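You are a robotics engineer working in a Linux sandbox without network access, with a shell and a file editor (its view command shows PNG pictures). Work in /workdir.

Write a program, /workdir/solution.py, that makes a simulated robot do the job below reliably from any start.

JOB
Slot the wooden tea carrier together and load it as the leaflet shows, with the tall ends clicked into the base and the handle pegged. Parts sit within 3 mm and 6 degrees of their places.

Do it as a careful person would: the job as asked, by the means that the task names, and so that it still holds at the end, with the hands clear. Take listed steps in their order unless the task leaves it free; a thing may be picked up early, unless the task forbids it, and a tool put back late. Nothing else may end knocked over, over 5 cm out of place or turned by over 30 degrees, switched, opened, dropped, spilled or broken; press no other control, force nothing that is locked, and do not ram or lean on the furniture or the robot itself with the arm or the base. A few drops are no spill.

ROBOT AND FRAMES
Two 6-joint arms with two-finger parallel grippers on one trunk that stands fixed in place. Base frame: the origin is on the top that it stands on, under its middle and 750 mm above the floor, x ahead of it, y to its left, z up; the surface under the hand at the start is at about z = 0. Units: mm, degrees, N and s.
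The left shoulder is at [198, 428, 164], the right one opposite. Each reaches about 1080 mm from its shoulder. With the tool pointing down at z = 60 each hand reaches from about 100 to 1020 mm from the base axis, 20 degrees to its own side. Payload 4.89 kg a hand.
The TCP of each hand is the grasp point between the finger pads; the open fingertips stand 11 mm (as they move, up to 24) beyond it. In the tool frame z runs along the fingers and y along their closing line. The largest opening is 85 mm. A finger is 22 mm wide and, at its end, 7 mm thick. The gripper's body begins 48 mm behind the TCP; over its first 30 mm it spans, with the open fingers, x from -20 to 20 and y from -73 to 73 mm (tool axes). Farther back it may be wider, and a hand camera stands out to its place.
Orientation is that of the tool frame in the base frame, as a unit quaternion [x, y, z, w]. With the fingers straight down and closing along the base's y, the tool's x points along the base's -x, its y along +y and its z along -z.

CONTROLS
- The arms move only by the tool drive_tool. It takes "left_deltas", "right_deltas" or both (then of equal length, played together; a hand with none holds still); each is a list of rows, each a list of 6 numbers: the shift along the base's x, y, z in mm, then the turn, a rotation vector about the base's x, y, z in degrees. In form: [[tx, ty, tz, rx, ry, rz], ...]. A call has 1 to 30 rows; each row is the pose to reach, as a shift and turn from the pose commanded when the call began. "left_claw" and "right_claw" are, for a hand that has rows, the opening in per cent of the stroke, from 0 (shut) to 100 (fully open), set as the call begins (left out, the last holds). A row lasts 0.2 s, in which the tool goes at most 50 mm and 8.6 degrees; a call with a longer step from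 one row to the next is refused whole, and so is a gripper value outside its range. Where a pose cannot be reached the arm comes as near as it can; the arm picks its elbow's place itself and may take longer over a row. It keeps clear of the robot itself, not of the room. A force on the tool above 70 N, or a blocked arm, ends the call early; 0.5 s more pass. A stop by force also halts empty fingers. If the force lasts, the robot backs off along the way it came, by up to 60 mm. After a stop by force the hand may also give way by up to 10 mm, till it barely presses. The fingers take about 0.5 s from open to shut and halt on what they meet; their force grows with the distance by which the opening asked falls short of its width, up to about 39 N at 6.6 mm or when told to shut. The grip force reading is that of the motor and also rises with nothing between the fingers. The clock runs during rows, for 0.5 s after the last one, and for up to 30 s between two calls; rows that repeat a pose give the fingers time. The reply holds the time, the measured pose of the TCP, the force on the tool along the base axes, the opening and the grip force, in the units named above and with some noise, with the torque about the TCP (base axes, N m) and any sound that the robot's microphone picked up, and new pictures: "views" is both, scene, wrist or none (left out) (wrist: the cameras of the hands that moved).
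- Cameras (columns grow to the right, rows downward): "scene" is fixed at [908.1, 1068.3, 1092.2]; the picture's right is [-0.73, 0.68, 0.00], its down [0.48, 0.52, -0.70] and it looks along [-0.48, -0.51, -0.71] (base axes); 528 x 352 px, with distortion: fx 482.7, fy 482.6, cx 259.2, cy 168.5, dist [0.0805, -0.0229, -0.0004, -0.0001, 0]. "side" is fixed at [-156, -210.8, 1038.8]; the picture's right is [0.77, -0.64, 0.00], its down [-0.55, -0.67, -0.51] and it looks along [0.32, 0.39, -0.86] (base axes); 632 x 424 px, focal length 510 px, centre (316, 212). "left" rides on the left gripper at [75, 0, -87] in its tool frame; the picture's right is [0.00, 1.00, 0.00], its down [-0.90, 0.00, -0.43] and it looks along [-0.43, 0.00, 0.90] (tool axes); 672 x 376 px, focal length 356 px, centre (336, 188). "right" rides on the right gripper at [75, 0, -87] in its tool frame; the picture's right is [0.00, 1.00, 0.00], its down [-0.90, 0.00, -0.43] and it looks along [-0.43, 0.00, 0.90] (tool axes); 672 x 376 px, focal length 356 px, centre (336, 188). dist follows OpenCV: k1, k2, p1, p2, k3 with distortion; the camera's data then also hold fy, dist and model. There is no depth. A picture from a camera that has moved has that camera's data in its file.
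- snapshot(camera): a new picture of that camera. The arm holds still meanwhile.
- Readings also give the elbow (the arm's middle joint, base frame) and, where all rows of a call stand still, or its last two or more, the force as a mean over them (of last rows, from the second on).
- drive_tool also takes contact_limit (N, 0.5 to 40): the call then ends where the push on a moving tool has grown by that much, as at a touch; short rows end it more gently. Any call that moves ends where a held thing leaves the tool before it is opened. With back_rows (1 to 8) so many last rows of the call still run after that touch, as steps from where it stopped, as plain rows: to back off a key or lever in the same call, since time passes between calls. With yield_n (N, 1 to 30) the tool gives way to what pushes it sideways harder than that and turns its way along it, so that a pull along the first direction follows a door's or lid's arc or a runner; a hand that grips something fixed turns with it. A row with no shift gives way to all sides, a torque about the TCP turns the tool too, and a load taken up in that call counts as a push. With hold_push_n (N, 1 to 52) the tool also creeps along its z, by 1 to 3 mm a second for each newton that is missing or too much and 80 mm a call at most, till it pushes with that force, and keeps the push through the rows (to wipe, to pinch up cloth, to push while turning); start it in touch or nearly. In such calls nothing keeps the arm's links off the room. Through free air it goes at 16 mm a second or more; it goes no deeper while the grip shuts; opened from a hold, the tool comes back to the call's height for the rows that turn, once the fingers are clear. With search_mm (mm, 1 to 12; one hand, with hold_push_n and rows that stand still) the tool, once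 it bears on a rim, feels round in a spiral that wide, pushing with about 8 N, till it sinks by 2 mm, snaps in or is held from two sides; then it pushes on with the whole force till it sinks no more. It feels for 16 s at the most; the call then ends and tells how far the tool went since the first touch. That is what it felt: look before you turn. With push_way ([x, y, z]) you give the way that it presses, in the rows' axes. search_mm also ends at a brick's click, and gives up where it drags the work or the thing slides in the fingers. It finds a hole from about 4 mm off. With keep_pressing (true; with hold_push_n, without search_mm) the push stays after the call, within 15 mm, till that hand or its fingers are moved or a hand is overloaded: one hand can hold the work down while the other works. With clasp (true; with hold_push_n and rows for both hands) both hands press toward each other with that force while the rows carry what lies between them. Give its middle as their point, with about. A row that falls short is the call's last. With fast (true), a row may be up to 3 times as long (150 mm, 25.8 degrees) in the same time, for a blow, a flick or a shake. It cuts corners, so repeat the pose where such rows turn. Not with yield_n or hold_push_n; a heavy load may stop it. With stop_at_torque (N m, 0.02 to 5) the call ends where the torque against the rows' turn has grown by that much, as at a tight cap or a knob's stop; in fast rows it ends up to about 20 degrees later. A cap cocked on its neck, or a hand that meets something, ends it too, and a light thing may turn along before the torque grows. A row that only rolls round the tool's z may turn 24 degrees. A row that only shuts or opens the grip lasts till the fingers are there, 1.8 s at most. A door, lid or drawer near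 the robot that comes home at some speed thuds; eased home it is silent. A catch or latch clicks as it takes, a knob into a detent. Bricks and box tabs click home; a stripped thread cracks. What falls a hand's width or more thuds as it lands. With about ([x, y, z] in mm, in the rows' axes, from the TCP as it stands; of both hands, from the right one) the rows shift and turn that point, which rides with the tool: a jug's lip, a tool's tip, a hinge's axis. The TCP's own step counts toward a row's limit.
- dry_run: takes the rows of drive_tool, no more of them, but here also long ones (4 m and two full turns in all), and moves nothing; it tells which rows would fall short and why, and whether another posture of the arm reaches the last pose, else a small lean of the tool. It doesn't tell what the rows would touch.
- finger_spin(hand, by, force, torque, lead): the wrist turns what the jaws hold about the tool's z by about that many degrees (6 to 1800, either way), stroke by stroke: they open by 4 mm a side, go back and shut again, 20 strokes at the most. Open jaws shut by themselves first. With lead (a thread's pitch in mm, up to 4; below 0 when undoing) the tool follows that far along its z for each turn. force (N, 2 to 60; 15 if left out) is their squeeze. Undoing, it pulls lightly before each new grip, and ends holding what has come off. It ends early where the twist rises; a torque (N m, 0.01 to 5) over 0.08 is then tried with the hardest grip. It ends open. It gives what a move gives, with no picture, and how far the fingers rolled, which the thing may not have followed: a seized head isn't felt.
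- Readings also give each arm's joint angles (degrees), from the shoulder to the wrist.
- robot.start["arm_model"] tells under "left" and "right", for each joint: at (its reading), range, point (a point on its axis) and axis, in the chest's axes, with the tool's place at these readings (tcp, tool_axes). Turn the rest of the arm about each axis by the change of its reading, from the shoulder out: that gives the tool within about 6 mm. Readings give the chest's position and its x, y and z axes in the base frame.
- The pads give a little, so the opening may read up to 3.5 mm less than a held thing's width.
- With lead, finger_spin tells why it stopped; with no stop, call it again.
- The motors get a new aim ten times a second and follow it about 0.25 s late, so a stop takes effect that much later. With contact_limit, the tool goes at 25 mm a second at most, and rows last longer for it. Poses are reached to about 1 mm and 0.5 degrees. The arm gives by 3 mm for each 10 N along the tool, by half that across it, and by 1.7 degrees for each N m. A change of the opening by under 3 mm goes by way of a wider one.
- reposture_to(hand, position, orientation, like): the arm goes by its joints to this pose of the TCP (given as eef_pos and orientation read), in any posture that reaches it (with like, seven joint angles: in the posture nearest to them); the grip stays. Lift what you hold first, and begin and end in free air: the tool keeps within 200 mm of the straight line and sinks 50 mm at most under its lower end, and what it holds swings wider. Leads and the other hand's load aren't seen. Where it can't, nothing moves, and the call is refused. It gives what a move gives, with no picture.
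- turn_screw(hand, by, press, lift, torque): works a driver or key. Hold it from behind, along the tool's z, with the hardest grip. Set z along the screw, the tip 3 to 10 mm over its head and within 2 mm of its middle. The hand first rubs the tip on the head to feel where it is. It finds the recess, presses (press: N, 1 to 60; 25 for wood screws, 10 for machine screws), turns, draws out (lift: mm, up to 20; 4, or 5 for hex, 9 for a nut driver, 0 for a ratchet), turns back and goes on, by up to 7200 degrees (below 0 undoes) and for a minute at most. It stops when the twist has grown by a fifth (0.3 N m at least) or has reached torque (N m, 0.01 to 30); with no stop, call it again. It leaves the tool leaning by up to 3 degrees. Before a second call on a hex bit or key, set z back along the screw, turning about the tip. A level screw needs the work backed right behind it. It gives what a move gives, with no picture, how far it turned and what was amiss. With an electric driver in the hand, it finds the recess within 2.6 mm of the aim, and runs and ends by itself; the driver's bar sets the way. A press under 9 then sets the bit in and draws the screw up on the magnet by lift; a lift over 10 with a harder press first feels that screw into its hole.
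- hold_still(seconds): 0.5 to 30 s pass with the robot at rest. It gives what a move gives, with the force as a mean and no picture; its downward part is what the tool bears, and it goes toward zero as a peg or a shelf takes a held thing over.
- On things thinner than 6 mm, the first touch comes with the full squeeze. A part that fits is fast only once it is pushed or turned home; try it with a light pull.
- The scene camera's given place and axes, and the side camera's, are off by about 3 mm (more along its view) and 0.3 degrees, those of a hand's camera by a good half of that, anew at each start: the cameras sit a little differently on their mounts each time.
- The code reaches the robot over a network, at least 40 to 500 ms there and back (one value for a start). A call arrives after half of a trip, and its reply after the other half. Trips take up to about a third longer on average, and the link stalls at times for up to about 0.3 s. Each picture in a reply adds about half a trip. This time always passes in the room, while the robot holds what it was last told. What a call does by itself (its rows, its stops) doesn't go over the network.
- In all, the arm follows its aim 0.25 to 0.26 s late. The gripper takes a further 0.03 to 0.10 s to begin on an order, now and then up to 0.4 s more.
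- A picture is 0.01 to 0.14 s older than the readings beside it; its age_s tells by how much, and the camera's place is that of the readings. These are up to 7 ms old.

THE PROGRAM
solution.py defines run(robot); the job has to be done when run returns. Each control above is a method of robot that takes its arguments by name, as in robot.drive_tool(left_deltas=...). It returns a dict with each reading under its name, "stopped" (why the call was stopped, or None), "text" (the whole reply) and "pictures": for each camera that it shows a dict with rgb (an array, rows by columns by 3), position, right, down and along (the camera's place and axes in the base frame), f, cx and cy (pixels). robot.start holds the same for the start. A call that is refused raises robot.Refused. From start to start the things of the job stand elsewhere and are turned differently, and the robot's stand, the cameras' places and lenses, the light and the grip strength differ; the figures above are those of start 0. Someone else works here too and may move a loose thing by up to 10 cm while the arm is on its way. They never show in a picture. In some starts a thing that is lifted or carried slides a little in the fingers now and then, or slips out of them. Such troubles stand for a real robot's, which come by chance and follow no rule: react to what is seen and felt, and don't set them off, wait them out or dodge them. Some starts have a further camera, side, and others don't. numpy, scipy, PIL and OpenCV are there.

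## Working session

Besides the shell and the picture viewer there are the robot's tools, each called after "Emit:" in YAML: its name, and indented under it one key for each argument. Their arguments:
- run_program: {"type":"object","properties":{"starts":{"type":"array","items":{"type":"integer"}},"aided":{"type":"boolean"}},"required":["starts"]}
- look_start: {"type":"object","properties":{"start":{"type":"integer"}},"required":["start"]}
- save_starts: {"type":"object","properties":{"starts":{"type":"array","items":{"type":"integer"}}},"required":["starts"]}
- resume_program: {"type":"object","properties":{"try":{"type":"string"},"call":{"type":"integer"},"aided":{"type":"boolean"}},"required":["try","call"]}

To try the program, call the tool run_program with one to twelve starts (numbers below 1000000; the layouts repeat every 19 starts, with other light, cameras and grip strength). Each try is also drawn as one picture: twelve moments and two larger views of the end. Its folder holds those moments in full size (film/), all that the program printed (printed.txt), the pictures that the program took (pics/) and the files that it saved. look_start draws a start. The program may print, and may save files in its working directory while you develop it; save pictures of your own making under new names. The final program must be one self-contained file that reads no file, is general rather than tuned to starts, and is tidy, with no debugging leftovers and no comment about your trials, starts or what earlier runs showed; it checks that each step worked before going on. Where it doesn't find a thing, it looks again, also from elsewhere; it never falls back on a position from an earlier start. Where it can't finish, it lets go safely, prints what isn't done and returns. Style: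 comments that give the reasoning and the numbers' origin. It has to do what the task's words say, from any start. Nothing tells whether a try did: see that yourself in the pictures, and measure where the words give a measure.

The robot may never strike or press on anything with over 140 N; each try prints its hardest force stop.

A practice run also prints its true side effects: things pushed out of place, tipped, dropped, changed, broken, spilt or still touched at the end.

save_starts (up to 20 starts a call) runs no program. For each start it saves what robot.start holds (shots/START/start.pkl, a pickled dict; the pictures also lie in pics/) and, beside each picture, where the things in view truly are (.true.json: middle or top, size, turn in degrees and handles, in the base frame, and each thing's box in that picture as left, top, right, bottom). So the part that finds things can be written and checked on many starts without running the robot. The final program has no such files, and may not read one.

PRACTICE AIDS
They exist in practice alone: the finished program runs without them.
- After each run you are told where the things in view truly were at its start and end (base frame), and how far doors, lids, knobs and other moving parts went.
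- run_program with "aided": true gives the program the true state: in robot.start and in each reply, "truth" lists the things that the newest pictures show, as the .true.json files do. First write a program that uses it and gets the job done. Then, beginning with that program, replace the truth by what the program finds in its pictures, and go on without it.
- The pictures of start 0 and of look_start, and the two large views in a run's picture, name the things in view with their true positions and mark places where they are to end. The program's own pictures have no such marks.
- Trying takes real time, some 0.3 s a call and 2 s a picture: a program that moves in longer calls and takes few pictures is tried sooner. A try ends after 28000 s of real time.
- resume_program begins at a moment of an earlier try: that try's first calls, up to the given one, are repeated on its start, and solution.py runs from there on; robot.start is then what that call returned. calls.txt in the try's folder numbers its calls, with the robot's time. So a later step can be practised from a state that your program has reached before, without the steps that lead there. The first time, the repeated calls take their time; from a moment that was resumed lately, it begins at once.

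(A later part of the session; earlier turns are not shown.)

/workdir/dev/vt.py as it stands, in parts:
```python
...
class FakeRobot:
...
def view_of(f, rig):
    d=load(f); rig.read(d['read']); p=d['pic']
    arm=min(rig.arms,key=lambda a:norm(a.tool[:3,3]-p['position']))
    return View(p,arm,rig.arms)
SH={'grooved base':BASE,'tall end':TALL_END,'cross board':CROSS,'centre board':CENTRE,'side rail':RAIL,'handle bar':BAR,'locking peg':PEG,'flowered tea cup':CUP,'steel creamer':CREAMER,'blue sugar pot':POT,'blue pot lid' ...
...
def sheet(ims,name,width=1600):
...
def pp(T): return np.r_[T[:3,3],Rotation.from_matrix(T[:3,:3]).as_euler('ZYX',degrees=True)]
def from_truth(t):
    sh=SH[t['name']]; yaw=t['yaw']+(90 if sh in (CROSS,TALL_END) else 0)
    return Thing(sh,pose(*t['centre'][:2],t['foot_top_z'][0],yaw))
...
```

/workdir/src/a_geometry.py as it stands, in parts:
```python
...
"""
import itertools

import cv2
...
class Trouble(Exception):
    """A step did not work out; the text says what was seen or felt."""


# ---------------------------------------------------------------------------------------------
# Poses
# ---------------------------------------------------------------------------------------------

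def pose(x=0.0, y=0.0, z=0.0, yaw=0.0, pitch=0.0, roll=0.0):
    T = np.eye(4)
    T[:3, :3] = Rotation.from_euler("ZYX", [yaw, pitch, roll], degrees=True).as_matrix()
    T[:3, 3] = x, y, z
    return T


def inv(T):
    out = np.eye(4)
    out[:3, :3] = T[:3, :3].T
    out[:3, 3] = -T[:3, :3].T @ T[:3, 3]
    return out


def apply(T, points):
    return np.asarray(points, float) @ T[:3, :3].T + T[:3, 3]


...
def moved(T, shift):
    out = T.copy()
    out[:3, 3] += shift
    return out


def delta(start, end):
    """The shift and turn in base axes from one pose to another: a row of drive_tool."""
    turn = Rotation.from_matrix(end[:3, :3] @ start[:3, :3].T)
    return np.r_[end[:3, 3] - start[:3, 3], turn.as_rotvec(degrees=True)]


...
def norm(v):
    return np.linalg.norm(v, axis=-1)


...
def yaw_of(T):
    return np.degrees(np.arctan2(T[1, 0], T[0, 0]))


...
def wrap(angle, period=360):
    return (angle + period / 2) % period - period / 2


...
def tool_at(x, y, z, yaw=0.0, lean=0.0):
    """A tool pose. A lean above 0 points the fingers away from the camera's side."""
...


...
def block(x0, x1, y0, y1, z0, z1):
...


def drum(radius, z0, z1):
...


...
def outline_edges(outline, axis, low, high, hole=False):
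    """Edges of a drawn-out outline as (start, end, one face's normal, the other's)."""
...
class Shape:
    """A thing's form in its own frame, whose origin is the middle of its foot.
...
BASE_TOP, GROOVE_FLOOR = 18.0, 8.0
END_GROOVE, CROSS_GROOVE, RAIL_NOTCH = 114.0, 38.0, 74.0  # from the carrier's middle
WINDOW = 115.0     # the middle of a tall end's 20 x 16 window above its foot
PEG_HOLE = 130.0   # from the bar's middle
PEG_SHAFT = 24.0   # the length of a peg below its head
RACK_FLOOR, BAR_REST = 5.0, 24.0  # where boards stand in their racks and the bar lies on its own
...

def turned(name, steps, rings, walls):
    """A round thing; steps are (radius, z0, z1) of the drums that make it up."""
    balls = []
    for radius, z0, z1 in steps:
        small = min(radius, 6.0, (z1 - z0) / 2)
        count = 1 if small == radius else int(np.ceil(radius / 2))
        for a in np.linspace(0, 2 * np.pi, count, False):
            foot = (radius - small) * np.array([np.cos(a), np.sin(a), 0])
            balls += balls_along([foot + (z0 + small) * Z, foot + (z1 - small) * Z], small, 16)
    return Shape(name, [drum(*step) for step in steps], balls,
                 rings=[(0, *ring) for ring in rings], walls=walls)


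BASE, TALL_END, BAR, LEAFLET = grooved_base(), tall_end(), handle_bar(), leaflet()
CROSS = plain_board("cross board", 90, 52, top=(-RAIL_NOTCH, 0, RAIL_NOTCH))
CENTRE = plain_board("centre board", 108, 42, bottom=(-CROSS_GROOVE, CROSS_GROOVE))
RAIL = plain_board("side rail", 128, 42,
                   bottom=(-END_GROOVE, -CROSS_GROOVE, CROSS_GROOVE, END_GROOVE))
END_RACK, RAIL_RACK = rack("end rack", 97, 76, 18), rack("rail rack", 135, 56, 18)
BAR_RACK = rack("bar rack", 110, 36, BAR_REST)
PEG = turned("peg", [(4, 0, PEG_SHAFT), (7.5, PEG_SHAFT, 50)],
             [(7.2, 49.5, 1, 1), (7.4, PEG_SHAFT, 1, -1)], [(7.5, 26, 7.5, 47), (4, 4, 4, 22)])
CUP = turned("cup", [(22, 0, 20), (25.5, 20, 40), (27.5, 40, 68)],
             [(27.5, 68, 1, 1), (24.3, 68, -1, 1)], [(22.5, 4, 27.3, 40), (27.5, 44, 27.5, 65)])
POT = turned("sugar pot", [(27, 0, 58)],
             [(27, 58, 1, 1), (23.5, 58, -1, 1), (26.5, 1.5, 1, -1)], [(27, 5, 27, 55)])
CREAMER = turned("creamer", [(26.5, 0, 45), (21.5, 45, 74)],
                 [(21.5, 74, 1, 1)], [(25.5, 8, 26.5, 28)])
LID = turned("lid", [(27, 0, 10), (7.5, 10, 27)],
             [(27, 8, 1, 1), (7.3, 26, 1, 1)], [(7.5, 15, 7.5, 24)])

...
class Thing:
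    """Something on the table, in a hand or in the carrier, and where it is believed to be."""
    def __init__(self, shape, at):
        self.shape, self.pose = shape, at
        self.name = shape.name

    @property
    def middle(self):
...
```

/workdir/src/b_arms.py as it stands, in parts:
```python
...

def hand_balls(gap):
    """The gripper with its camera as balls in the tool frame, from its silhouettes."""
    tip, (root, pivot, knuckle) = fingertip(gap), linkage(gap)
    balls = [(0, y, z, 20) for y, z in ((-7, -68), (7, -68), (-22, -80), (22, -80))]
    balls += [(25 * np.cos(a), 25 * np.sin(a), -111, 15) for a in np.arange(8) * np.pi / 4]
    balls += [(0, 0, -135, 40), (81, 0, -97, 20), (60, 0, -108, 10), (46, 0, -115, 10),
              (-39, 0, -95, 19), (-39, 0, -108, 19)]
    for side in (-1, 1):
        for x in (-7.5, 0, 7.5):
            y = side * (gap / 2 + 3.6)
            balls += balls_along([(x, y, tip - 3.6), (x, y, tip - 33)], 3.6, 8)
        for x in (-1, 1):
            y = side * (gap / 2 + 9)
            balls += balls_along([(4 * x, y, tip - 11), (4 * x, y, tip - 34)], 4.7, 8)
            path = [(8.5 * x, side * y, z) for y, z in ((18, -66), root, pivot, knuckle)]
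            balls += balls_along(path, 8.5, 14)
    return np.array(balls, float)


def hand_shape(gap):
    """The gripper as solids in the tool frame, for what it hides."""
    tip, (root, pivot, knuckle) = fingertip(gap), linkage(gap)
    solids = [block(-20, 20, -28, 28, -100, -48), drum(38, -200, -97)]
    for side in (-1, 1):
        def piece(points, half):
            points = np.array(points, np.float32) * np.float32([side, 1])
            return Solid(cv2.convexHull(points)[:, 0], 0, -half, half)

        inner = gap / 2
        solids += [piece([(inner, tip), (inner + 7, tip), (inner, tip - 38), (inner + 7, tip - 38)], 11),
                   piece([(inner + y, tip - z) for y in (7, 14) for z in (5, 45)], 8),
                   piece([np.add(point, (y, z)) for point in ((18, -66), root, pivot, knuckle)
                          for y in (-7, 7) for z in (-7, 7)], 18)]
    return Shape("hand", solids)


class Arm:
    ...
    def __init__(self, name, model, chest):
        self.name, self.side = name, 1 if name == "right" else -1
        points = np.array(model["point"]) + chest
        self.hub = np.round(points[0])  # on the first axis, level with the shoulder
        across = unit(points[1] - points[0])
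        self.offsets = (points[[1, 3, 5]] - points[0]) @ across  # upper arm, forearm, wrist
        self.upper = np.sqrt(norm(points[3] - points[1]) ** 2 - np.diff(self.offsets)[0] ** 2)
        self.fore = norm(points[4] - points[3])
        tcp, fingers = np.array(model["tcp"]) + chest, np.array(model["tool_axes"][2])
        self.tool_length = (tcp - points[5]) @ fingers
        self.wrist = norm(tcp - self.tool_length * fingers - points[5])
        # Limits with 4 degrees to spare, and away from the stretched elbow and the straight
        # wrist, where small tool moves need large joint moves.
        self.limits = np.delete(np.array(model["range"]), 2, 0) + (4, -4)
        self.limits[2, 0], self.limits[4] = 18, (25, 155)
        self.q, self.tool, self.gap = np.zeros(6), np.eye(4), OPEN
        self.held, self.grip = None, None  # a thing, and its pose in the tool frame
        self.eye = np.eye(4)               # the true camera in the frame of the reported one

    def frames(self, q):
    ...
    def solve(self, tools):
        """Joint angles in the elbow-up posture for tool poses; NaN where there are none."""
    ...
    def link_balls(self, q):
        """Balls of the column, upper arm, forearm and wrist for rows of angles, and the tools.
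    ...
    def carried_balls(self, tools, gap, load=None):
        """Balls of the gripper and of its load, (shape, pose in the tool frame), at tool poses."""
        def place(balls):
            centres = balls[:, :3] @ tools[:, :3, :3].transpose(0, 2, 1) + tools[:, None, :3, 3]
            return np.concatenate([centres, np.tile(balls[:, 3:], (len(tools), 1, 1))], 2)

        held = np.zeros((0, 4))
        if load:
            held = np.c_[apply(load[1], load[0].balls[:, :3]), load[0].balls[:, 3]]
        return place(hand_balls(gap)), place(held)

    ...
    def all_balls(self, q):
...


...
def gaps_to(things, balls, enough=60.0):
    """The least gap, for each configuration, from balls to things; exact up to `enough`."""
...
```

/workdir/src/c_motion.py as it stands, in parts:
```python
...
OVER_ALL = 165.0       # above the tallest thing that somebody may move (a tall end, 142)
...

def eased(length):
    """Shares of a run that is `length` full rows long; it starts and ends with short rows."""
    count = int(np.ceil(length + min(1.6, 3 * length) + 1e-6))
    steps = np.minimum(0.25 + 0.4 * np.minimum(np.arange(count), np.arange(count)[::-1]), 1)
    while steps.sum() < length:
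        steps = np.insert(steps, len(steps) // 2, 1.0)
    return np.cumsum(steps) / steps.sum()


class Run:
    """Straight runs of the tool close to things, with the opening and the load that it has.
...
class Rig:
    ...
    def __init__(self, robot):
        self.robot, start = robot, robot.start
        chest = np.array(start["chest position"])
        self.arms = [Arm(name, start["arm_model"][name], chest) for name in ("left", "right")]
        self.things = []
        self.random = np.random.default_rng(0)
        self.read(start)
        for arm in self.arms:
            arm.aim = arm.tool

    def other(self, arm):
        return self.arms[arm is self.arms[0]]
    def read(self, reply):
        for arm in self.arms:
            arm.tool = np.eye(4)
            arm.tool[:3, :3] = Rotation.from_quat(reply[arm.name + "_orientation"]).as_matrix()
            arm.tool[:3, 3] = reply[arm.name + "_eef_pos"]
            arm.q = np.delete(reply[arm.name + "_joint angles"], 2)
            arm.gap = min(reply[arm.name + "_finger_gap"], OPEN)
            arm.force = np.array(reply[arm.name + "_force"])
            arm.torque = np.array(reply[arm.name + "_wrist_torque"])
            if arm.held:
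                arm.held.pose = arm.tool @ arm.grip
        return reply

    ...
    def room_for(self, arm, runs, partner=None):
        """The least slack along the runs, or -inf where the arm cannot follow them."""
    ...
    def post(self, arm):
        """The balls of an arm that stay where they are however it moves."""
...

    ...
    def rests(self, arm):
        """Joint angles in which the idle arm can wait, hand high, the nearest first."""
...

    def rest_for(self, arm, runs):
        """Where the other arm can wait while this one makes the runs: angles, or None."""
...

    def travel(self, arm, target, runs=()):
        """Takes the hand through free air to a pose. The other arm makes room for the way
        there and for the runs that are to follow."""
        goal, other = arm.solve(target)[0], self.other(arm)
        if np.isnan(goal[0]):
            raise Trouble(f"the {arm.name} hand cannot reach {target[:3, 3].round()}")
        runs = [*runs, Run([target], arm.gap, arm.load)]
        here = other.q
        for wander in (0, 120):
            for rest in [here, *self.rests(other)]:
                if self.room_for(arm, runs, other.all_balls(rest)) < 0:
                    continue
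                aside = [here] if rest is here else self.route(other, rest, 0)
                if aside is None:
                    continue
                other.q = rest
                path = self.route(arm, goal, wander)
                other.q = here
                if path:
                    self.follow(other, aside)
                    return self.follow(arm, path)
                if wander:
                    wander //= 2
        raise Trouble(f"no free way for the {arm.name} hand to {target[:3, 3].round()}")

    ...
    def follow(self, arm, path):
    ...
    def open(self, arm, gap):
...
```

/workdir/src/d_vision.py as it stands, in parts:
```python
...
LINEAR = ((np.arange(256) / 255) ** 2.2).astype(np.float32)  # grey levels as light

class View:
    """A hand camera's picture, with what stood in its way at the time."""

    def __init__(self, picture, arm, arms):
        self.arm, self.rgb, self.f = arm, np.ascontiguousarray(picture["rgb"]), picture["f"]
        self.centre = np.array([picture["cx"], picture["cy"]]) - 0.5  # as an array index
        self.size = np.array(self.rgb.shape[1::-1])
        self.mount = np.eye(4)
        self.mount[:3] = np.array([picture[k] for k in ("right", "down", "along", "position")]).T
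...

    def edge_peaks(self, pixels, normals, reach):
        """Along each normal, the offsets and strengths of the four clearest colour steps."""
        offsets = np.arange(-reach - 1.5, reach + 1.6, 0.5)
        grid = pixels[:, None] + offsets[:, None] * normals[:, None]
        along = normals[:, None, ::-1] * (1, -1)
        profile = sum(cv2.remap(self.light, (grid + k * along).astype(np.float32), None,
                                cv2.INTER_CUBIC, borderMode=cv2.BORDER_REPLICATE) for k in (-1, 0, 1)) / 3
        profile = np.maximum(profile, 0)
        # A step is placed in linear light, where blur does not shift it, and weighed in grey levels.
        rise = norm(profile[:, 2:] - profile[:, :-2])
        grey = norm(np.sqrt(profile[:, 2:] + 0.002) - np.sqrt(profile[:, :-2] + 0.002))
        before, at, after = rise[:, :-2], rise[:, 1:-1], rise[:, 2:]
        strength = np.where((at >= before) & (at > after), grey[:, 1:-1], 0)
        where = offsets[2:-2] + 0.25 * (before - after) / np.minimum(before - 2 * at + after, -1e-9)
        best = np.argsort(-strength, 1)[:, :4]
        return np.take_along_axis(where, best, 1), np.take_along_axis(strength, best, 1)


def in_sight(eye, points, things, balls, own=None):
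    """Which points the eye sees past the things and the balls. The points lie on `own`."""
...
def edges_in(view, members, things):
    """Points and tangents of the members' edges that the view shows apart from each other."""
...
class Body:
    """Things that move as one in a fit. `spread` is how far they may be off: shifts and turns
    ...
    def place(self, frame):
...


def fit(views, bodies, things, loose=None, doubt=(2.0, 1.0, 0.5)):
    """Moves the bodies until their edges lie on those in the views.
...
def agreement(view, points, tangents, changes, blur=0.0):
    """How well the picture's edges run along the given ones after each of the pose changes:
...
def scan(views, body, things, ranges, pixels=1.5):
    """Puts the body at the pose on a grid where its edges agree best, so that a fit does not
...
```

View /workdir/v/a.png

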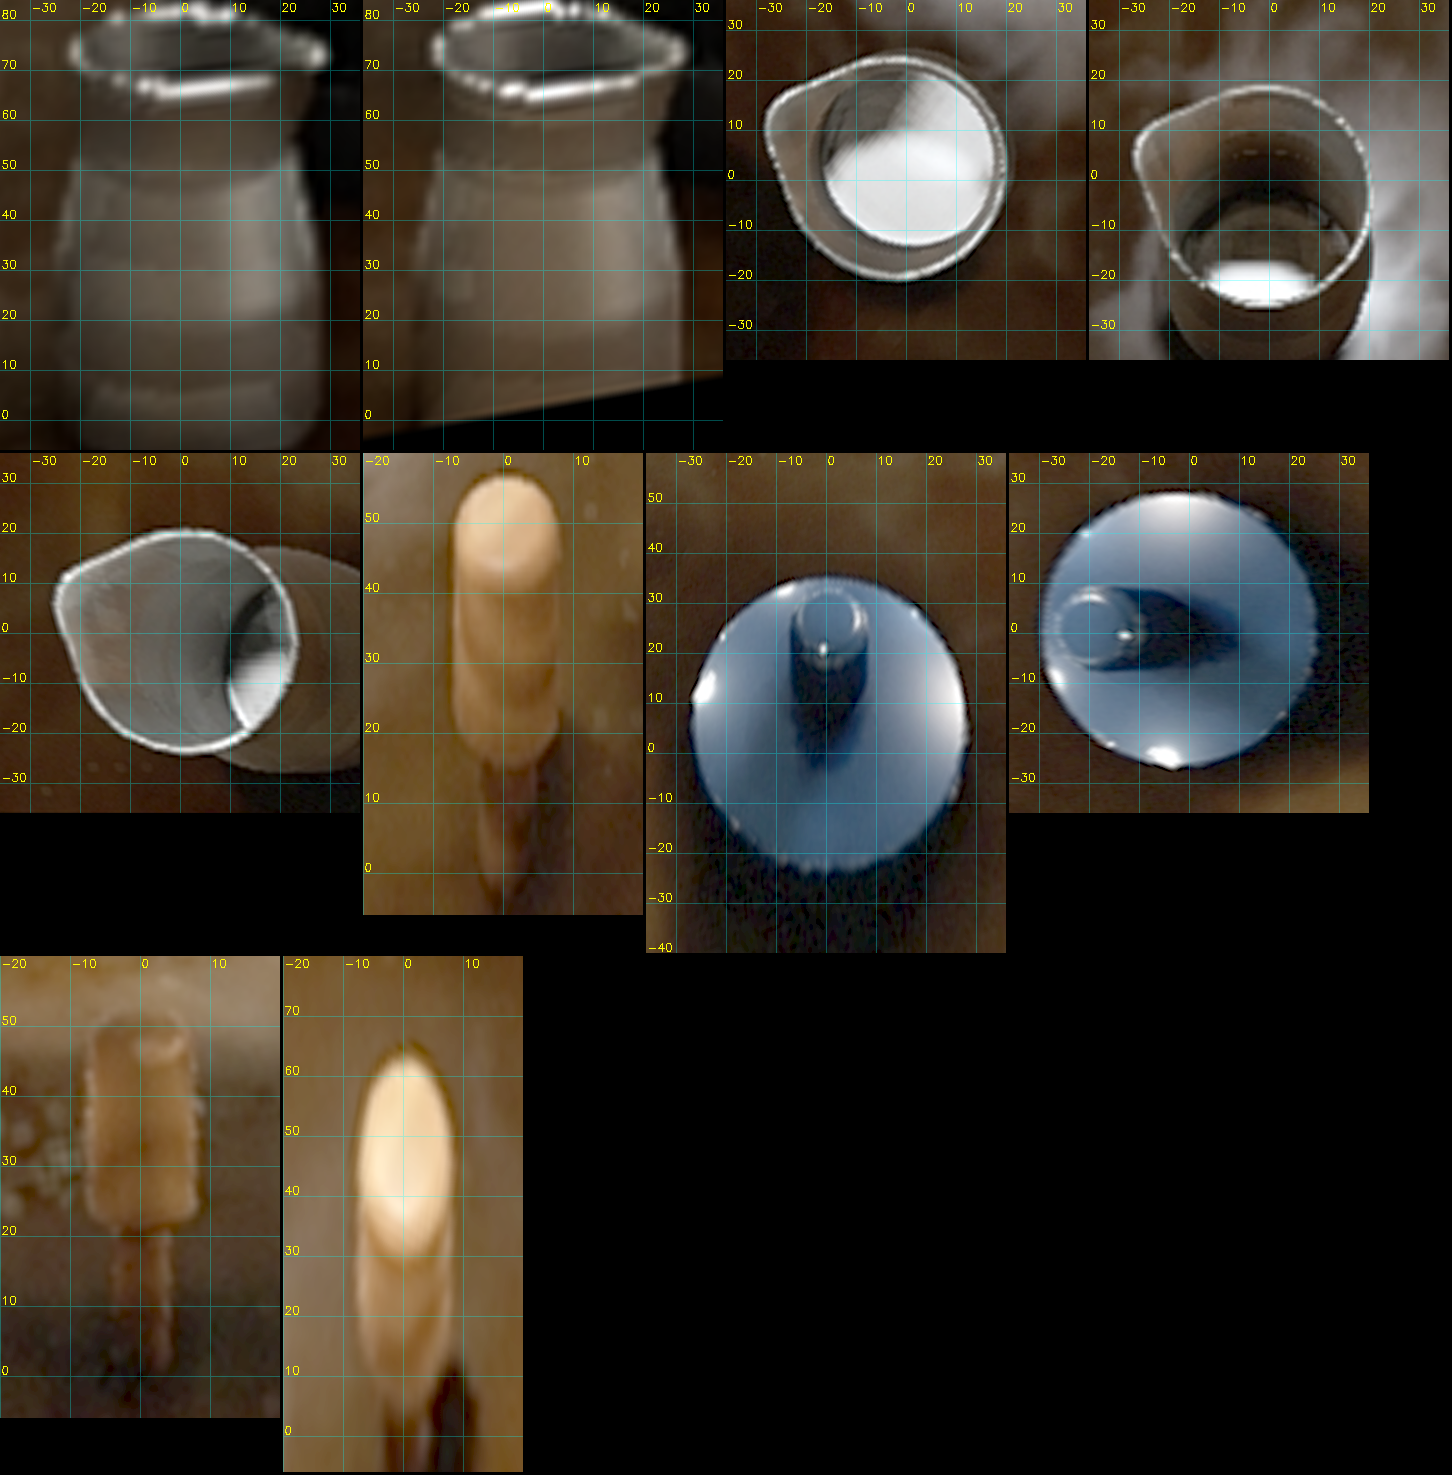

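View /workdir/v/b.png

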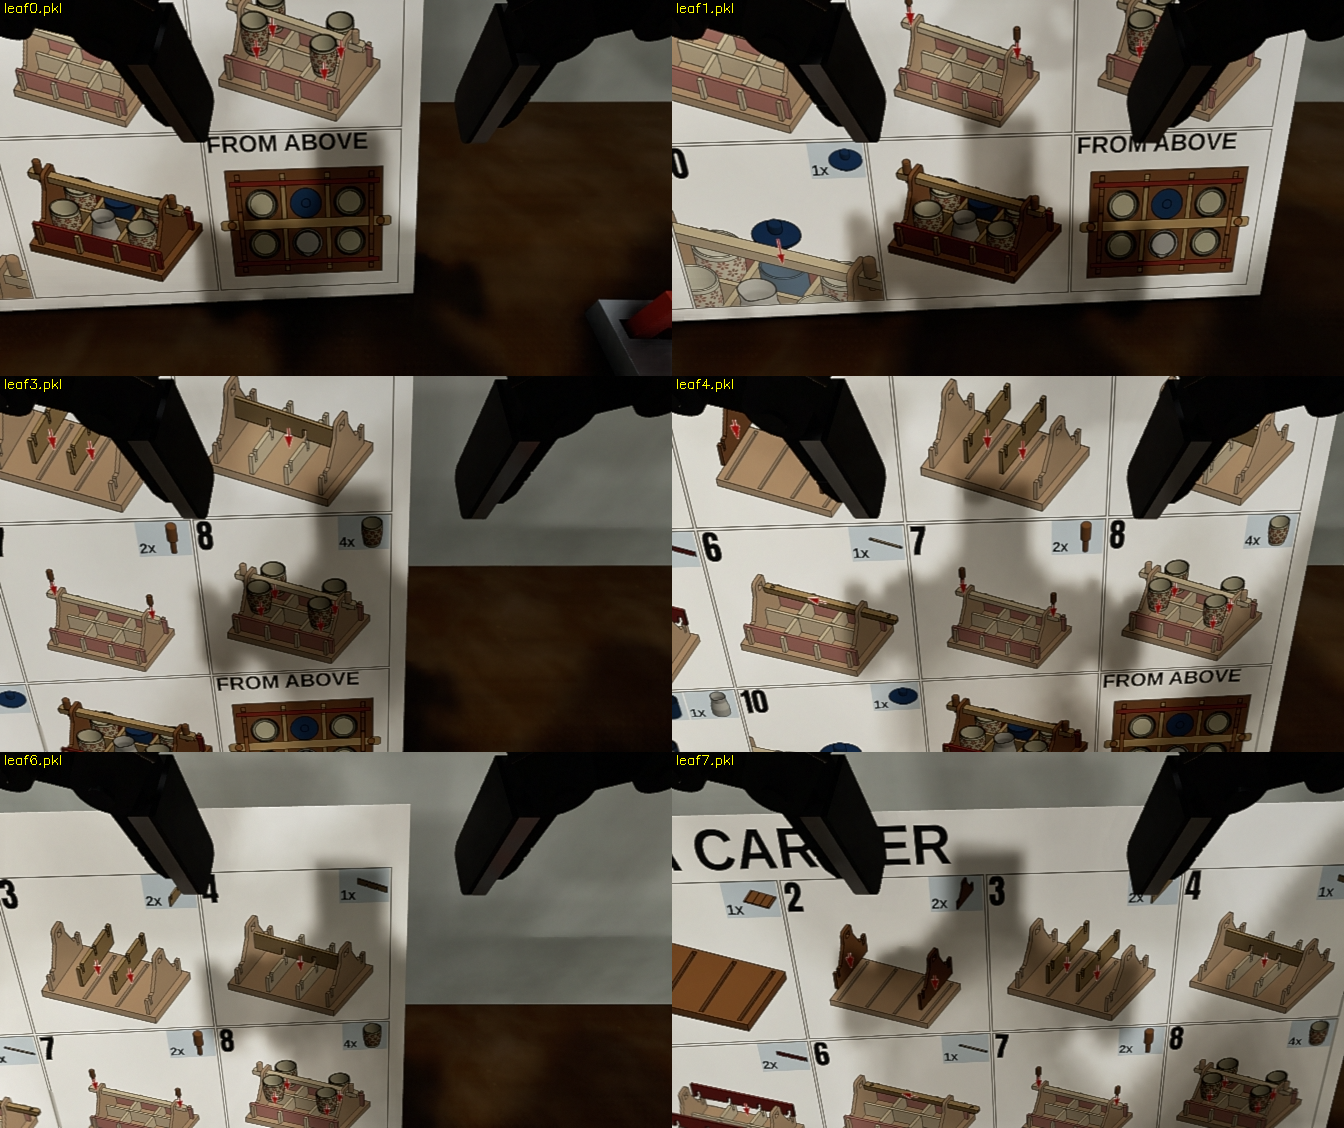

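```bash
cd /workdir && python3 - <<'EOF'
import re
p='src/a_geometry.py'; s=open(p).read()
s=s.replace('PEG_SHAFT = 24.0 ','PEG_SHAFT = 22.0 ')
s=s.replace('''END_RACK, RAIL_RACK = rack("end rack", 97, 76, 18), rack("rail rack", 135, 56, 18)
BAR_RACK = rack("bar rack", 110, 36, BAR_REST)''','''END_RACK, RAIL_RACK = rack("end rack", 99, 77, 18), rack("rail rack", 135, 57, 18)
BAR_RACK = Shape("bar rack", [block(-110, 110, -54, 54, 0, BAR_REST)])  # 72 wide, on either side''')
s=s.replace('''def turned(name, steps, rings, walls):''','''def turned(name, steps, rings, walls, edges=()):''')
s=s.replace('''    return Shape(name, [drum(*step) for step in steps], balls,
                 rings=[(0, *ring) for ring in rings], walls=walls)
''','''    return Shape(name, [drum(*step) for step in steps], balls, edges,
                 [(0, *ring) for ring in rings], walls)


def creamer():
    """A belly under a flared rim, which is drawn out toward +x for the spout."""
    rim = [(28, -2.5), (28, 2.5)] + [(21.8 * np.cos(a), 21.8 * np.sin(a))
                                     for a in np.radians(np.linspace(44, 316, 15))]
    edges = [edge for edge in outline_edges(rim, 2, 0, 74) if edge[3][2] > 0]
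    return turned("creamer", [(26.5, 0, 42), (22.5, 42, 74)], [],
                  [(26.5, 9, 26.5, 22), (26, 29, 21, 48)], edges)
''')
s=s.replace('''CREAMER = turned("creamer", [(26.5, 0, 45), (21.5, 45, 74)],
                 [(21.5, 74, 1, 1)], [(25.5, 8, 26.5, 28)])
''','''CREAMER = creamer()
''')
s=s.replace('''[(7.2, 49.5, 1, 1), (7.4, PEG_SHAFT, 1, -1)], [(7.5, 26, 7.5, 47), (4, 4, 4, 22)])''','''[(7.2, 49, 1, 1), (7.3, PEG_SHAFT + 0.5, 1, -1)], [(7.5, 25, 7.5, 46), (4, 6, 4, 20)])''')
s=s.replace('''[(27, 8, 1, 1), (7.3, 26, 1, 1)], [(7.5, 15, 7.5, 24)])''','''[(27, 6.5, 1, 1), (7.3, 26, 1, 1)], [(7.5, 15, 7.5, 24)])''')
s=s.replace('''        self.name = shape.name
''','''        self.name = shape.name
        self.group = [self]  # the things that it stands in or with, itself included
''')
open(p,'w').write(s)

p='src/b_arms.py'; s=open(p).read()
s=s.replace('''        self.eye = np.eye(4)               # the true camera in the frame of the reported one
''','''        self.lens = np.eye(4)              # the reported camera in the tool frame
        self.eye = np.eye(4)               # the true camera in the frame of the reported one
        self.level = 0.0                   # what to add to the heights that this arm reports
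''')
open(p,'w').write(s)

p='src/c_motion.py'; s=open(p).read()
s=s.replace('''            arm.tool[:3, 3] = reply[arm.name + "_eef_pos"]
''','''            arm.tool[:3, 3] = reply[arm.name + "_eef_pos"] + arm.level * Z
''')
s=s.replace('''        for arm in self.arms:
            arm.aim = arm.tool
''','''        for arm in self.arms:
            arm.aim = arm.tool
            arm.lens = inv(arm.tool) @ camera_pose(start["pictures"][arm.name])
''')
s=s.replace('''def eased(length):''','''def camera_pose(picture):
    T = np.eye(4)
    T[:3] = np.array([picture[key] for key in ("right", "down", "along", "position")]).T
    T[:3, :3] = Rotation.from_matrix(T[:3, :3]).as_matrix()
    return T


def eased(length):''')
s=s.replace('''    def travel(self, arm, target, runs=()):
        """Takes the hand through free air to a pose. The other arm makes room for the way
        there and for the runs that are to follow."""''','''    def travel(self, arm, target, runs=(), alone=False):
        """Takes the hand through free air to a pose. Unless it is to move alone, the other arm
        makes room for the way there and for the runs that are to follow."""''')
s=s.replace('''            for rest in [here, *self.rests(other)]:''','''            for rest in [here] + ([] if alone else self.rests(other)):''')
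open(p,'w').write(s)

p='src/d_vision.py'; s=open(p).read()
a=s.index('class View:'); b=s.index('    def edge_peaks')
s=s[:a]+'''class Sight:
    """What a hand's camera can see from a tool pose, with both arms in its way."""

    def __init__(self, arm, other, tool, q, picture):
        self.arm, self.mount, self.correction = arm, tool @ arm.lens, arm.eye
        self.f, self.size = picture["f"], np.array(picture["rgb"].shape[1::-1])
        self.centre = np.array([picture["cx"], picture["cy"]]) - 0.5  # as an array index
        self.hands = [Thing(hand_shape(round(arm.gap)), tool),
                      Thing(hand_shape(round(other.gap)), other.tool)]
        self.links = np.concatenate(arm.link_balls(q)[0][:3] + other.link_balls(other.q)[0], 1)[0]

    @property
    def camera(self):
        return self.mount @ self.correction

    def project(self, points):
        """Array indices (column, row) of points; far outside for those behind the camera."""
        local = apply(inv(self.camera), points)
        return self.centre + self.f * local[..., :2] / np.maximum(local[..., 2:], 1e-3)

    def inside(self, pixels, border=2):
        return np.all((pixels > border) & (pixels < self.size - 1 - border), -1)

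    def sees(self, points, things, own=None):
        """Which points are in the picture and not behind the robot or one of the things."""
        seen = self.inside(self.project(points), 5)
        seen[seen] = in_sight(self.camera[:3, 3], points[seen], [*self.hands, *things], self.links, own)
        return seen


class View(Sight):
    """A hand camera's picture."""

    def __init__(self, arm, other, picture):
        super().__init__(arm, other, arm.tool, arm.q, picture)
        self.rgb = np.ascontiguousarray(picture["rgb"])
        self.light = LINEAR[self.rgb]
        # Edge directions as doubled angles, so that an edge's two polarities agree. Contrast is
        # relative, for shaded parts to count, and saturates well above the picture's grain.
        levels = cv2.GaussianBlur(np.log(self.rgb.astype(np.float32) + 14), (0, 0), 0.8)
        gx, gy = (cv2.Sobel(levels, -1, *order, ksize=3) / 8 for order in ((1, 0), (0, 1)))
        xx, yy, xy = (np.sum(a * b, 2) for a, b in ((gx, gx), (gy, gy), (gx, gy)))
        floor = max(0.06 ** 2, 9 * np.median(xx + yy))
        self.field = np.dstack([xx - yy, 2 * xy]) / (xx + yy + floor)[..., None]

'''+s[b:]
s+='''

def support(views, members, things):
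    """The mean agreement of the members' edges with the views where they now stand; it tends
    to 0 where few of them are in sight."""
    total = np.zeros(2)
    for view in views:
        points, tangents, _ = edges_in(view, members, things)
        if len(points):
            total += np.ravel(agreement(view, points, tangents, np.eye(4)[None]))
    return total[0] / (total[1] + 8)
'''
open(p,'w').write(s)
p='src/b_arms.py'; s=open(p).read()
s=s.replace('def hand_shape(gap):','@functools.cache\ndef hand_shape(gap):').replace('def hand_balls(gap):','@functools.cache\ndef hand_balls(gap):').replace('place(hand_balls(gap))','place(hand_balls(round(gap)))')
open(p,'w').write(s)
p='src/a_geometry.py'; s=open(p).read()
s=s.replace('import itertools\n','import functools\nimport itertools\n')
open(p,'w').write(s)
p='dev/vt.py'; s=open(p).read()
s=s.replace('''    return View(p,arm,rig.arms)''','''    arm.tool=moved(camera_pose(p)@inv(arm.lens),arm.level*Z)
    return View(arm,rig.other(arm),p)''')
open(p,'w').write(s)
EOF
cat > src/e_survey.py <<'EOF'


# ---------------------------------------------------------------------------------------------
# Looking about
# ---------------------------------------------------------------------------------------------

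CAMERA_TILT = 25.5  # of a hand camera's view against the fingers
PRESENT = 0.4       # edges agree by 0.55 to 0.9 where a thing is, by under 0.3 elsewhere


class Eyes:
    """Takes the cameras where they can see, and keeps the things' poses up to date."""

    def __init__(self, rig):
        self.rig, self.robot = rig, rig.robot

    def look(self, arm):
        picture = self.robot.snapshot(camera=arm.name)["pictures"][arm.name]
        arm.tool = moved(camera_pose(picture) @ inv(arm.lens), arm.level * Z)  # the newest reading
        if arm.held:
            arm.held.pose = arm.tool @ arm.grip
        return View(arm, self.rig.other(arm), picture)

    def vantages(self, arm, points, distances, downs, heading=None, subject=(), runs=()):
        """(cost, tool pose) from which the arm's camera sees the points, the best first.

        The camera stands at one of the distances, looks down at one of the angles, and as nearly
        along `heading` as it can. `runs` are what the other arm has to do meanwhile.
        """
        rig, other, middle = self.rig, self.rig.other(arm), points.mean(0)
        tools, costs = [], []
        for yaw, (i, down), (j, distance) in itertools.product(
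                range(0, 360, 15), enumerate(downs), enumerate(distances)):
            # The fingers hang into the picture, so the subject goes 8 degrees below its middle.
            tool = tool_at(0, 0, 0, yaw, 98 - down - CAMERA_TILT)
            eye = middle - distance * pose(yaw=yaw, pitch=down)[:3, 0]
            tools.append(moved(tool, eye - (tool @ arm.lens)[:3, 3]))
            askew = 0 if heading is None else min(abs(wrap(yaw - h)) for h in np.atleast_1d(heading))
            costs.append(6 * i + 4 * j + (askew / 12) ** 2)
        angles = arm.solve(tools)
        costs = np.array(costs) + 0.04 * norm(angles - arm.q)
        picture = self.robot.start["pictures"][arm.name]
        things = [thing for thing in rig.things if thing not in subject]
        partner = None if runs else rig.post(other)
        found = []
        for k in np.argsort(costs)[:np.isfinite(costs).sum()]:
            if found and costs[k] > min(cost for cost, _ in found):
                break
            if rig.slack(arm, angles[k], partner=partner)[0] < 3:
                continue
            sight = Sight(arm, other, tools[k], angles[k], picture)
            if not runs:  # the other arm can be sent out of the way
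                sight.hands.pop()
            hidden = 1 - sight.sees(points, things).mean()
            if hidden < 0.7 and (not runs or rig.room_for(other, runs, arm.all_balls(angles[k])) >= 0):
                found.append((costs[k] + 100 * hidden, tools[k]))
        return sorted(found, key=lambda option: option[0])

    def view_of(self, arms, points, distances, downs, heading=None, subject=(), runs=()):
        """A picture of the points by whichever of the arms sees them best; None if none can."""
        options = [(cost, arm, tool) for arm in arms
                   for cost, tool in self.vantages(arm, points, distances, downs, heading, subject, runs)]
        for _, arm, tool in sorted(options, key=lambda option: option[0])[:3]:
            try:
                self.rig.travel(arm, tool, alone=bool(runs))
            except NoWay:
                continue
            return self.look(arm)
        return None

    def calibrate(self, base):
        """Measures how each camera sits on its mount, and each arm's height error.

        The base is the gauge: it must come out the same from above and from two sides, and flat
        on the table.
        """
        rig = self.rig
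        corners = apply(base.pose, [(x, y, BASE_TOP) for x in (-134, 0, 134) for y in (-98, 0, 98)])
        for arm in rig.arms:
            toward = np.degrees(np.arctan2(*(base.middle - arm.hub)[1::-1]))
            views = [self.view_of([arm], corners, (320, 370, 430), downs, toward + turn, [base])
                     for downs, turn in (((85, 75), 0), ((52, 62, 72), -65), ((52, 62, 72), 65))]
            views = [view for view in views if view]
            body = Body([base], [5, 5, 3, 0.3, 0.3, 2])
            scan(views[:1], body, rig.things, [9, 9, 0, 0, 0, 3])
            fit(views, [body], rig.things, arm, (4, 2, 1, 0.5, 0.5))
            if support(views, [base], rig.things) < PRESENT:
                raise Trouble("the base is not where it was seen")
            arm.eye, arm.level = views[0].correction, -base.pose[2, 3]
            arm.tool, arm.aim = moved(arm.tool, arm.level * Z), moved(arm.aim, arm.level * Z)
            base.pose = pose(*base.pose[:2, 3], 0, yaw_of(base.pose))

    def confirm(self, thing, views, reach=9.0):
        """Fits a thing on the table, with all that stands with it, near where it is believed to
        be. Returns whether it is there; if not, the belief stays."""
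        things, group = self.rig.things, thing.group
        before = [member.pose for member in group]
        level = pose(*group[0].pose[:3, 3], yaw_of(group[0].pose))
        turn = 0 if thing.shape.round else reach / 3
        body = Body(group, [4, 4, 0.7, 0.15, 0.15, 12 if thing.shape is CREAMER else turn], level)
        scan(views, body, things, [reach, reach, 0, 0, 0, turn])
        fit(views, [body], things)
        if support(views, group, things) > PRESENT:
            return True
        for member, old in zip(group, before):
            member.pose = old
        return False
EOF
python3 - <<'EOF'
p='/workdir/src/a_geometry.py'; s=open(p).read()
s=s.replace('''    """A step did not work out; the text says what was seen or felt."""
''','''    """A step did not work out; the text says what was seen or felt."""


class NoWay(Trouble):
    """No free way was found; nothing has moved."""
''')
open(p,'w').write(s)
p='/workdir/src/c_motion.py'; s=open(p).read()
s=s.replace('raise Trouble(f"the {arm.name} hand cannot reach','raise NoWay(f"the {arm.name} hand cannot reach').replace('raise Trouble(f"no free way','raise NoWay(f"no free way')
open(p,'w').write(s)
EOF
cat > src/f_plan.py <<'EOF'


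# ---------------------------------------------------------------------------------------------
# Choosing a hand and a grip for a move from the table to a place
# ---------------------------------------------------------------------------------------------

class Grip:
    """The tool's pose in a thing's frame, the width between the pads there, and the openings
    to come and to go with. The cheaper grips are preferred."""

    def __init__(self, cost, tool, width, come, go):
        self.cost, self.tool, self.width, self.come, self.go = cost, tool, width, come, go


def grips_for(shape):
    """The grips on a thing that stands as it is delivered. Shut pads reach from 14 mm behind
    the TCP to 24 beyond it."""
    leans = [(0, 0), (6, 15), (6, -15), (14, 30), (14, -30)]

    def along_board(height, places):
        return [Grip(cost + abs(x) / 4, tool_at(x, 0, height + abs(lean) / 10, yaw, lean), 8, 24, 16)
                for x in places for yaw in (0, 180) for cost, lean in leans]

    def on_wall(radius, height, width):
        return [Grip(cost, tool_at(0, radius, height + 6, yaw, lean), width, 20, 11)
                for yaw in (0, 180) for cost, lean in leans]

    if shape is TALL_END:  # the pads bear above and below the window
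        return along_board(118, [0])
    if shape is CROSS:     # the tips stay 7 mm above the rack
        return along_board(44, [0, -37, 37])
    if shape in (CENTRE, RAIL):
        return along_board(42, [0, -12, 12] if shape is CENTRE else [0, -12, 12, -76, 76])
    if shape is BAR:       # by the 31 mm that stay outside the tall end
        return [Grip(cost, tool_at(-137 - abs(lean) / 6, 0, 22, yaw, lean * (1 if yaw == 0 else -1)), 18, 34, 28)
                for yaw in (0, 180) for cost, lean in ((0, 0), (6, 15), (14, 30))]
    if shape is PEG:       # off the pads' middle, which else would rub on the tall end
        return [Grip(cost, tool_at(x, 0, 54, 0, lean), 15, 36, 24) for x in (-3, 3) for cost, lean in leans]
    if shape is CUP:       # fingers round a cup would meet the tall end or the bar
        return on_wall(25.8, 68, 3.4)
    if shape is POT:
        return on_wall(25.2, 58, 3.5)
    if shape is CREAMER:   # round the rim, beside the spout
        return [Grip(cost + abs(turn) / 3, tool_at(0, 0, 76, yaw + turn, lean), 43, 62, 52)
                for yaw in (0, 180) for turn in (0, -25, 25) for cost, lean in leans]
    return [Grip(cost, tool_at(0, 0, 37 + abs(lean) / 10, 0, lean), 15, 36, 24) for cost, lean in leans]


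def same_looking(shape):
    """The turns after which a thing is as it was."""
    if shape is CREAMER:
        return [np.eye(4)]
    return [pose(yaw=yaw) for yaw in range(0, 360, 15 if shape.round else 180)]


class Place:
    """Where a part belongs on its host, and the shifts from there, in the host's axes, of the
    points that it passes on its way in."""

    def __init__(self, shape, host, at, way=()):
        self.shape, self.host, self.at, self.way = shape, host, at, way

    def poses(self, turn):
        """The part's poses from the start of its way to its place."""
        return [self.host.pose @ moved(self.at, shift) @ turn for shift in (*self.way, np.zeros(3))]


def lifted(tool, gap, load=None):
    """The tool pose straight above from which hand and load pass over everything."""
    points = apply(tool, hand_balls(round(gap))[:, :3])
    if load:
        points = np.vstack([points, apply(tool @ load[1], load[0].balls[:, :3])])
    return moved(tool, max(OVER_ALL + 5 - points[:, 2].min(), 40) * Z)


class Plan:
    """Who takes a thing how, and to which place. The turns are from same_looking."""

    def __init__(self, arm, thing, grip, place=None, turn_in=None, turn_out=None):
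        self.arm, self.thing, self.grip, self.place = arm, thing, grip, place
        self.turn_in, self.turn_out = turn_in, turn_out

    def taking(self):
        """The runs down to the thing and up with it."""
        thing, grip = self.thing, self.grip
        tool, load = thing.pose @ self.turn_in @ grip.tool, (thing.shape, inv(grip.tool))
        rack = [member for member in thing.group[:1] if member is not thing] or [thing]
        return [Run([lifted(tool, grip.come), tool], grip.come, gripped=[thing], margin=3),
                Run([tool, lifted(tool, grip.width, load)], grip.width, load, [thing], rack, margin=1)]

    def putting(self, hold=None):
        """The runs into the place and away from it; `hold` is the thing in the tool frame."""
        hold = inv(self.grip.tool) if hold is None else hold
        tools = [T @ inv(hold) for T in self.place.poses(self.turn_out)]
        load, carrier = (self.thing.shape, hold), self.place.host.group
        return [Run([lifted(tools[0], self.grip.width, load), *tools], self.grip.width, load,
                    [self.thing], carrier, margin=1.5),
                Run([tools[-1], lifted(tools[-1], self.grip.go)], self.grip.go, gripped=[self.thing],
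                    margin=1.5)]


def tightness(rig, arm, runs, bound):
    """A cost for runs, which grows where room is short or the other arm has to make way;
    inf where they are not free or would cost more than `bound`."""
    other = rig.other(arm)
    slack = rig.room_for(arm, runs, rig.post(other))
    cost = 2.5 * max(8 - slack, 0)
    if slack < 0 or cost >= bound or rig.rest_for(arm, runs) is None:
        return np.inf
    return cost


def cheapest(rig, arm, options, bound):
    """(cost, choice) of the best of (choice, runs); short joint moves are preferred."""
    angles = arm.solve([runs[0].poses[-1] for _, runs in options])
    costs = 0.02 * norm(angles - arm.q) + 0.03 * np.maximum(np.abs(angles[:, 5]) - 120, 0)
    best = np.inf, None
    for k in np.argsort(costs)[:np.isfinite(costs).sum()]:
        if costs[k] >= min(bound, best[0]) - 1:
            break
        cost = costs[k] + tightness(rig, arm, options[k][1], min(bound, best[0]) - costs[k])
        if cost < best[0]:
            best = cost, options[k][0]
    return best


def choose(rig, things, places, grips=None, shunned=()):
    """The cheapest plan that takes one of the things to one of the places, or None."""
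    shape = things[0].shape
    turns = same_looking(shape)
    least, best = np.inf, None
    for grip in sorted(grips or grips_for(shape), key=lambda grip: grip.cost):
        for arm in rig.arms:
            if grip.cost >= least:
                return best
            outs = [Plan(arm, things[0], grip, place, None, turn) for place in places for turn in turns]
            cost_out, out = cheapest(rig, arm, [(p, p.putting()) for p in outs], least - grip.cost)
            if out is None:
                continue
            plans = [Plan(arm, thing, grip, out.place, turn, out.turn_out) for thing in things for turn in turns]
            options = [(p, p.taking()) for p in plans]
            options = [(p, runs) for p, runs in options if not any(
                arm is who and norm(delta(tool, runs[0].poses[-1])) < 20 for who, tool in shunned)]
            if not options:
                continue
            cost_in, plan = cheapest(rig, arm, options, least - grip.cost - cost_out)
            if plan and grip.cost + cost_out + cost_in < least:
                least, best = grip.cost + cost_out + cost_in, plan
                best.cost = least
    return best
EOF
cat > src/g_job.py <<'EOF'


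# ---------------------------------------------------------------------------------------------
# The job
# ---------------------------------------------------------------------------------------------

CELL_X, CELL_Y = 76.0, 37.0  # the middles of the cells between the boards


def places_for(shape, carrier):
    """The places of a kind of part, as the leaflet shows them."""
    base = carrier[0]

    def host(kind):
        return next(thing for thing in carrier if thing.shape is kind)

    def past_bar(x, side, foot, height, yaw=0):
        """A 55 mm thing would graze the bar, so it keeps 4 mm further out till it is below."""
        under = GROOVE_FLOOR + WINDOW - 8 - 4 - foot - height
        return Place(shape, base, pose(x, side * CELL_Y, foot, yaw),
                     [(0, 4 * side, under), (0, 0, under - 3)])

    far = 1 if base.pose[0, 1] > 0 else -1  # the side of the carrier away from the robot
    if shape in (TALL_END, CROSS):
        groove = END_GROOVE if shape is TALL_END else CROSS_GROOVE
        return [Place(shape, base, pose(x, 0, GROOVE_FLOOR, 90)) for x in (-groove, groove)]
    if shape in (CENTRE, RAIL):
        return [Place(shape, base, pose(0, y, BASE_TOP))
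                for y in ([0] if shape is CENTRE else [-RAIL_NOTCH, RAIL_NOTCH])]
    if shape is BAR:  # from either end; its tip starts 15 mm before the tall end
        return [Place(shape, base, pose(0, 0, GROOVE_FLOOR + WINDOW - 7), [(282 * end, 0, 0)])
                for end in (-1, 1)]
    if shape is PEG:
        return [Place(shape, host(BAR), pose(x, 0, 14 - PEG_SHAFT)) for x in (-PEG_HOLE, PEG_HOLE)]
    if shape is CUP:
        return [past_bar(x, side, BASE_TOP, 68) for x in (-CELL_X, CELL_X) for side in (-1, 1)]
    if shape is POT:
        return [past_bar(0, far, BASE_TOP, 58)]
    if shape is CREAMER:  # the spout points outward
        return [past_bar(0, -far, BASE_TOP, 42, -90 * far)]
    pot = apply(inv(base.pose), host(POT).pose[:3, 3])
    lid = past_bar(pot[0], np.sign(pot[1]), BASE_TOP + 58 - 4, 10)
    lid.at[1, 3] = pot[1]
    return [lid]


ORDER = [TALL_END] * 2 + [CROSS] * 2 + [CENTRE] + [RAIL] * 2 + [BAR] + [PEG] * 2 + [CUP] * 4 + [POT, CREAMER, LID]
EOF
cat > dev/truth.py <<'EOF'
import json, glob
SH={'grooved base':BASE,'tall end':TALL_END,'cross board':CROSS,'centre board':CENTRE,'side rail':RAIL,'handle bar':BAR,'locking peg':PEG,'flowered tea cup':CUP,'steel creamer':CREAMER,'blue sugar pot':POT,'blue pot lid':LID}
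def from_truth(t):
    sh=SH[t['name']]; yaw=t['yaw']+(90 if sh in (CROSS,TALL_END) else -90 if sh is CREAMER else 0)
    if sh is PEG and t['tilt']>45: return Thing(sh,pose(*t['centre'],yaw,90)@pose(0,0,-25))
    return Thing(sh,pose(*t['centre'][:2],t['foot_top_z'][0],yaw))
def kit_from_truth(truth):
    th=[from_truth(t) for t in truth if t['name'] in SH]
    def group(*m):
        m=list(m)
        for t in m: t.group=m
    cr=[t for t in th if t.shape is CROSS]; mid=cr[0].pose.copy(); mid[:3,3]=(cr[0].pose[:3,3]+cr[1].pose[:3,3])/2
    if not any(t.shape is TALL_END for t in th): th+=[Thing(TALL_END,mid@pose(0,y,0)) for y in (-60,60)]
    th.append(Thing(END_RACK,mid@pose(0,0,-5))); group(th[-1],*[t for t in th if t.shape in (CROSS,TALL_END)])
    rl=[t for t in th if t.shape is RAIL]; c=[t for t in th if t.shape is CENTRE][0]
    rl.sort(key=lambda t:norm(t.pose[:3,3]-c.pose[:3,3]))
    th.append(Thing(RAIL_RACK,rl[0].pose@pose(0,0,-5))); group(th[-1],c,*rl)
    b=[t for t in th if t.shape is BAR][0]
    th.append(Thing(BAR_RACK,b.pose@pose(0,0,-24))); group(th[-1],b)
    return th
def truth_of(n):
    out={}
    for f in glob.glob(f'/workdir/shots/{n}/pics/*.true.json'):
        for t in json.load(open(f))['things']: out[(t['name'],tuple(t['centre']))]=t
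    return list(out.values())
EOF
python3 - <<'EOF'
p='/workdir/dev/vt.py'; s=open(p).read()
s=s[:s.index('def from_truth')]+"exec(open('/workdir/dev/truth.py').read())\n"
open(p,'w').write(s)
EOF
cat > /tmp/t4.py <<'EOF'
exec(open('/workdir/dev/vt.py').read())
import collections
for n in range(19):
    tr=truth_of(n); c=collections.Counter(t['name'] for t in tr)
    print(n,len(tr),{k:v for k,v in c.items() if k not in SH}, [ (k,c[k]) for k,m in zip(SH,(1,0,2,1,2,1,2,4,1,1,1)) if c[k]!=m])
EOF
python3 /tmp/t4.py; ls shots/0/pics; ls /tmp/*.py
```

```text
0 16 {} []
1 16 {} []
2 16 {'tall end board': 1} [('locking peg', 1)]
3 16 {'tall end board': 1} [('locking peg', 1)]
4 16 {} []
5 16 {} []
6 16 {'tall end board': 1} [('flowered tea cup', 3)]
7 16 {} []
8 16 {} []
9 16 {} []
10 16 {'tall end board': 1} [('blue pot lid', 0)]
11 16 {} []
12 16 {} []
13 16 {'tall end board': 1} [('locking peg', 1)]
14 16 {} []
15 16 {'tall end board': 1} [('locking peg', 1)]
16 16 {} []
17 16 {} []
18 16 {} []
000_left.json
000_left.png
000_left.true.json
000_right.json
000_right.png
000_right.true.json
000_scene.json
000_scene.png
000_scene.true.json
000_side.json
000_side.png
000_side.true.json
/tmp/a.py
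/tmp/cal.py
/tmp/t1.py
/tmp/t2.py
/tmp/t3.py
/tmp/t4.py
/tmp/tri.py
```

```bash
cd /workdir && sed -i "s/'tall end':TALL_END/'tall end board':TALL_END/; s/    if not any(t.shape is TALL_END for t in th): th+=/    th=[t for t in th if t.shape is not TALL_END]; th+=/" dev/truth.py && cat > /tmp/t4.py <<'EOF'
exec(open('/workdir/dev/vt.py').read())
S=2.2
ims=[]
for n in range(19):
    th=kit_from_truth(truth_of(n)); rig=Rig(FakeRobot(n)); rig.things=th
    a=rig.arms[0]; out=[]
    for h in range(-100,101,20):
        q=a.q.copy(); q[0]=-h; q[1]=0; q[2]=60
        (col,up,fore,wr),_=a.link_balls(q)
        out.append(gaps_to([t for t in th if t.shape is TALL_END],up,200.)[0])
    print(n,round(-a.q[0]),np.round(out).astype(int))
    im=np.full((int(900/S),int(1500/S),3),255,np.uint8)
    def px(p): return (int((850-p[1])/S),int((750-p[0])/S))
    for t in th+[KEEP_OUT[2]]:
        for s in t.shape.solids[:2]:
            c=np.array([px(p) for p in apply(t.pose,s.corners)]); cv2.polylines(im,[cv2.convexHull(c)],True,{PEG:(0,100,255),POT:(255,0,0),LID:(255,150,0),CUP:(0,150,0),RAIL:(0,0,200),CREAMER:(200,0,200)}.get(t.shape,(0,0,0)),1)
    for a in rig.arms: cv2.circle(im,px(a.hub),int(77/S),(150,150,150),2); cv2.circle(im,px(a.hub),int(210/S),(200,200,200),1)
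    cv2.putText(im,str(n),(5,25),0,.9,(0,0,255),2)
    ims.append(cv2.resize(im,None,fx=.62,fy=.62,interpolation=cv2.INTER_AREA))
sheet(ims,'a',1750)
EOF
python3 /tmp/t4.py
```

```text
0 93 [200 199 191 178 159 137 113  78  57  46  46]
1 -24 [200 200 200 184 153  99  61  61  87 121 160]
2 20 [200 200 200 190 172 145  89  57  55  45  48]
3 46 [200 200 199 185 166 144 105  65  47  46  60]
4 13 [194 194 188 175 152 124  77  45  49  47  45]
5 -9 [200 200 200 200 190 146  94  70  48  54  83]
6 -8 [200 200 200 200 181 154 103  58  52  76 117]
7 88 [168 166 158 145 127 105  81  58  42  22  28]
8 28 [200 200 193 179 160 137 112  70  47  45  52]
9 28 [200 200 200 200 195 168 116  69  50  49  45]
10 73 [182 188 183 168 148 125  96  52  45  47  41]
11 72 [172 175 162 143 122  97  57  45  35  35  29]
12 99 [200 200 193 179 160 137 112  70  47  45  52]
13 -2 [200 199 187 170 148 119  71  51  45  52  71]
14 76 [183 187 175 158 137 113  76  46  45  45  39]
15 92 [200 200 200 200 193 171 146 102  65  47  47]
16 36 [139 134 121 104  83  59  45  45  -4  -6  -1]
17 -9 [165 153 137 116  92  62  46  32  13  29  84]
18 24 [198 200 188 169 148 123  81  47  45  57  45]
```

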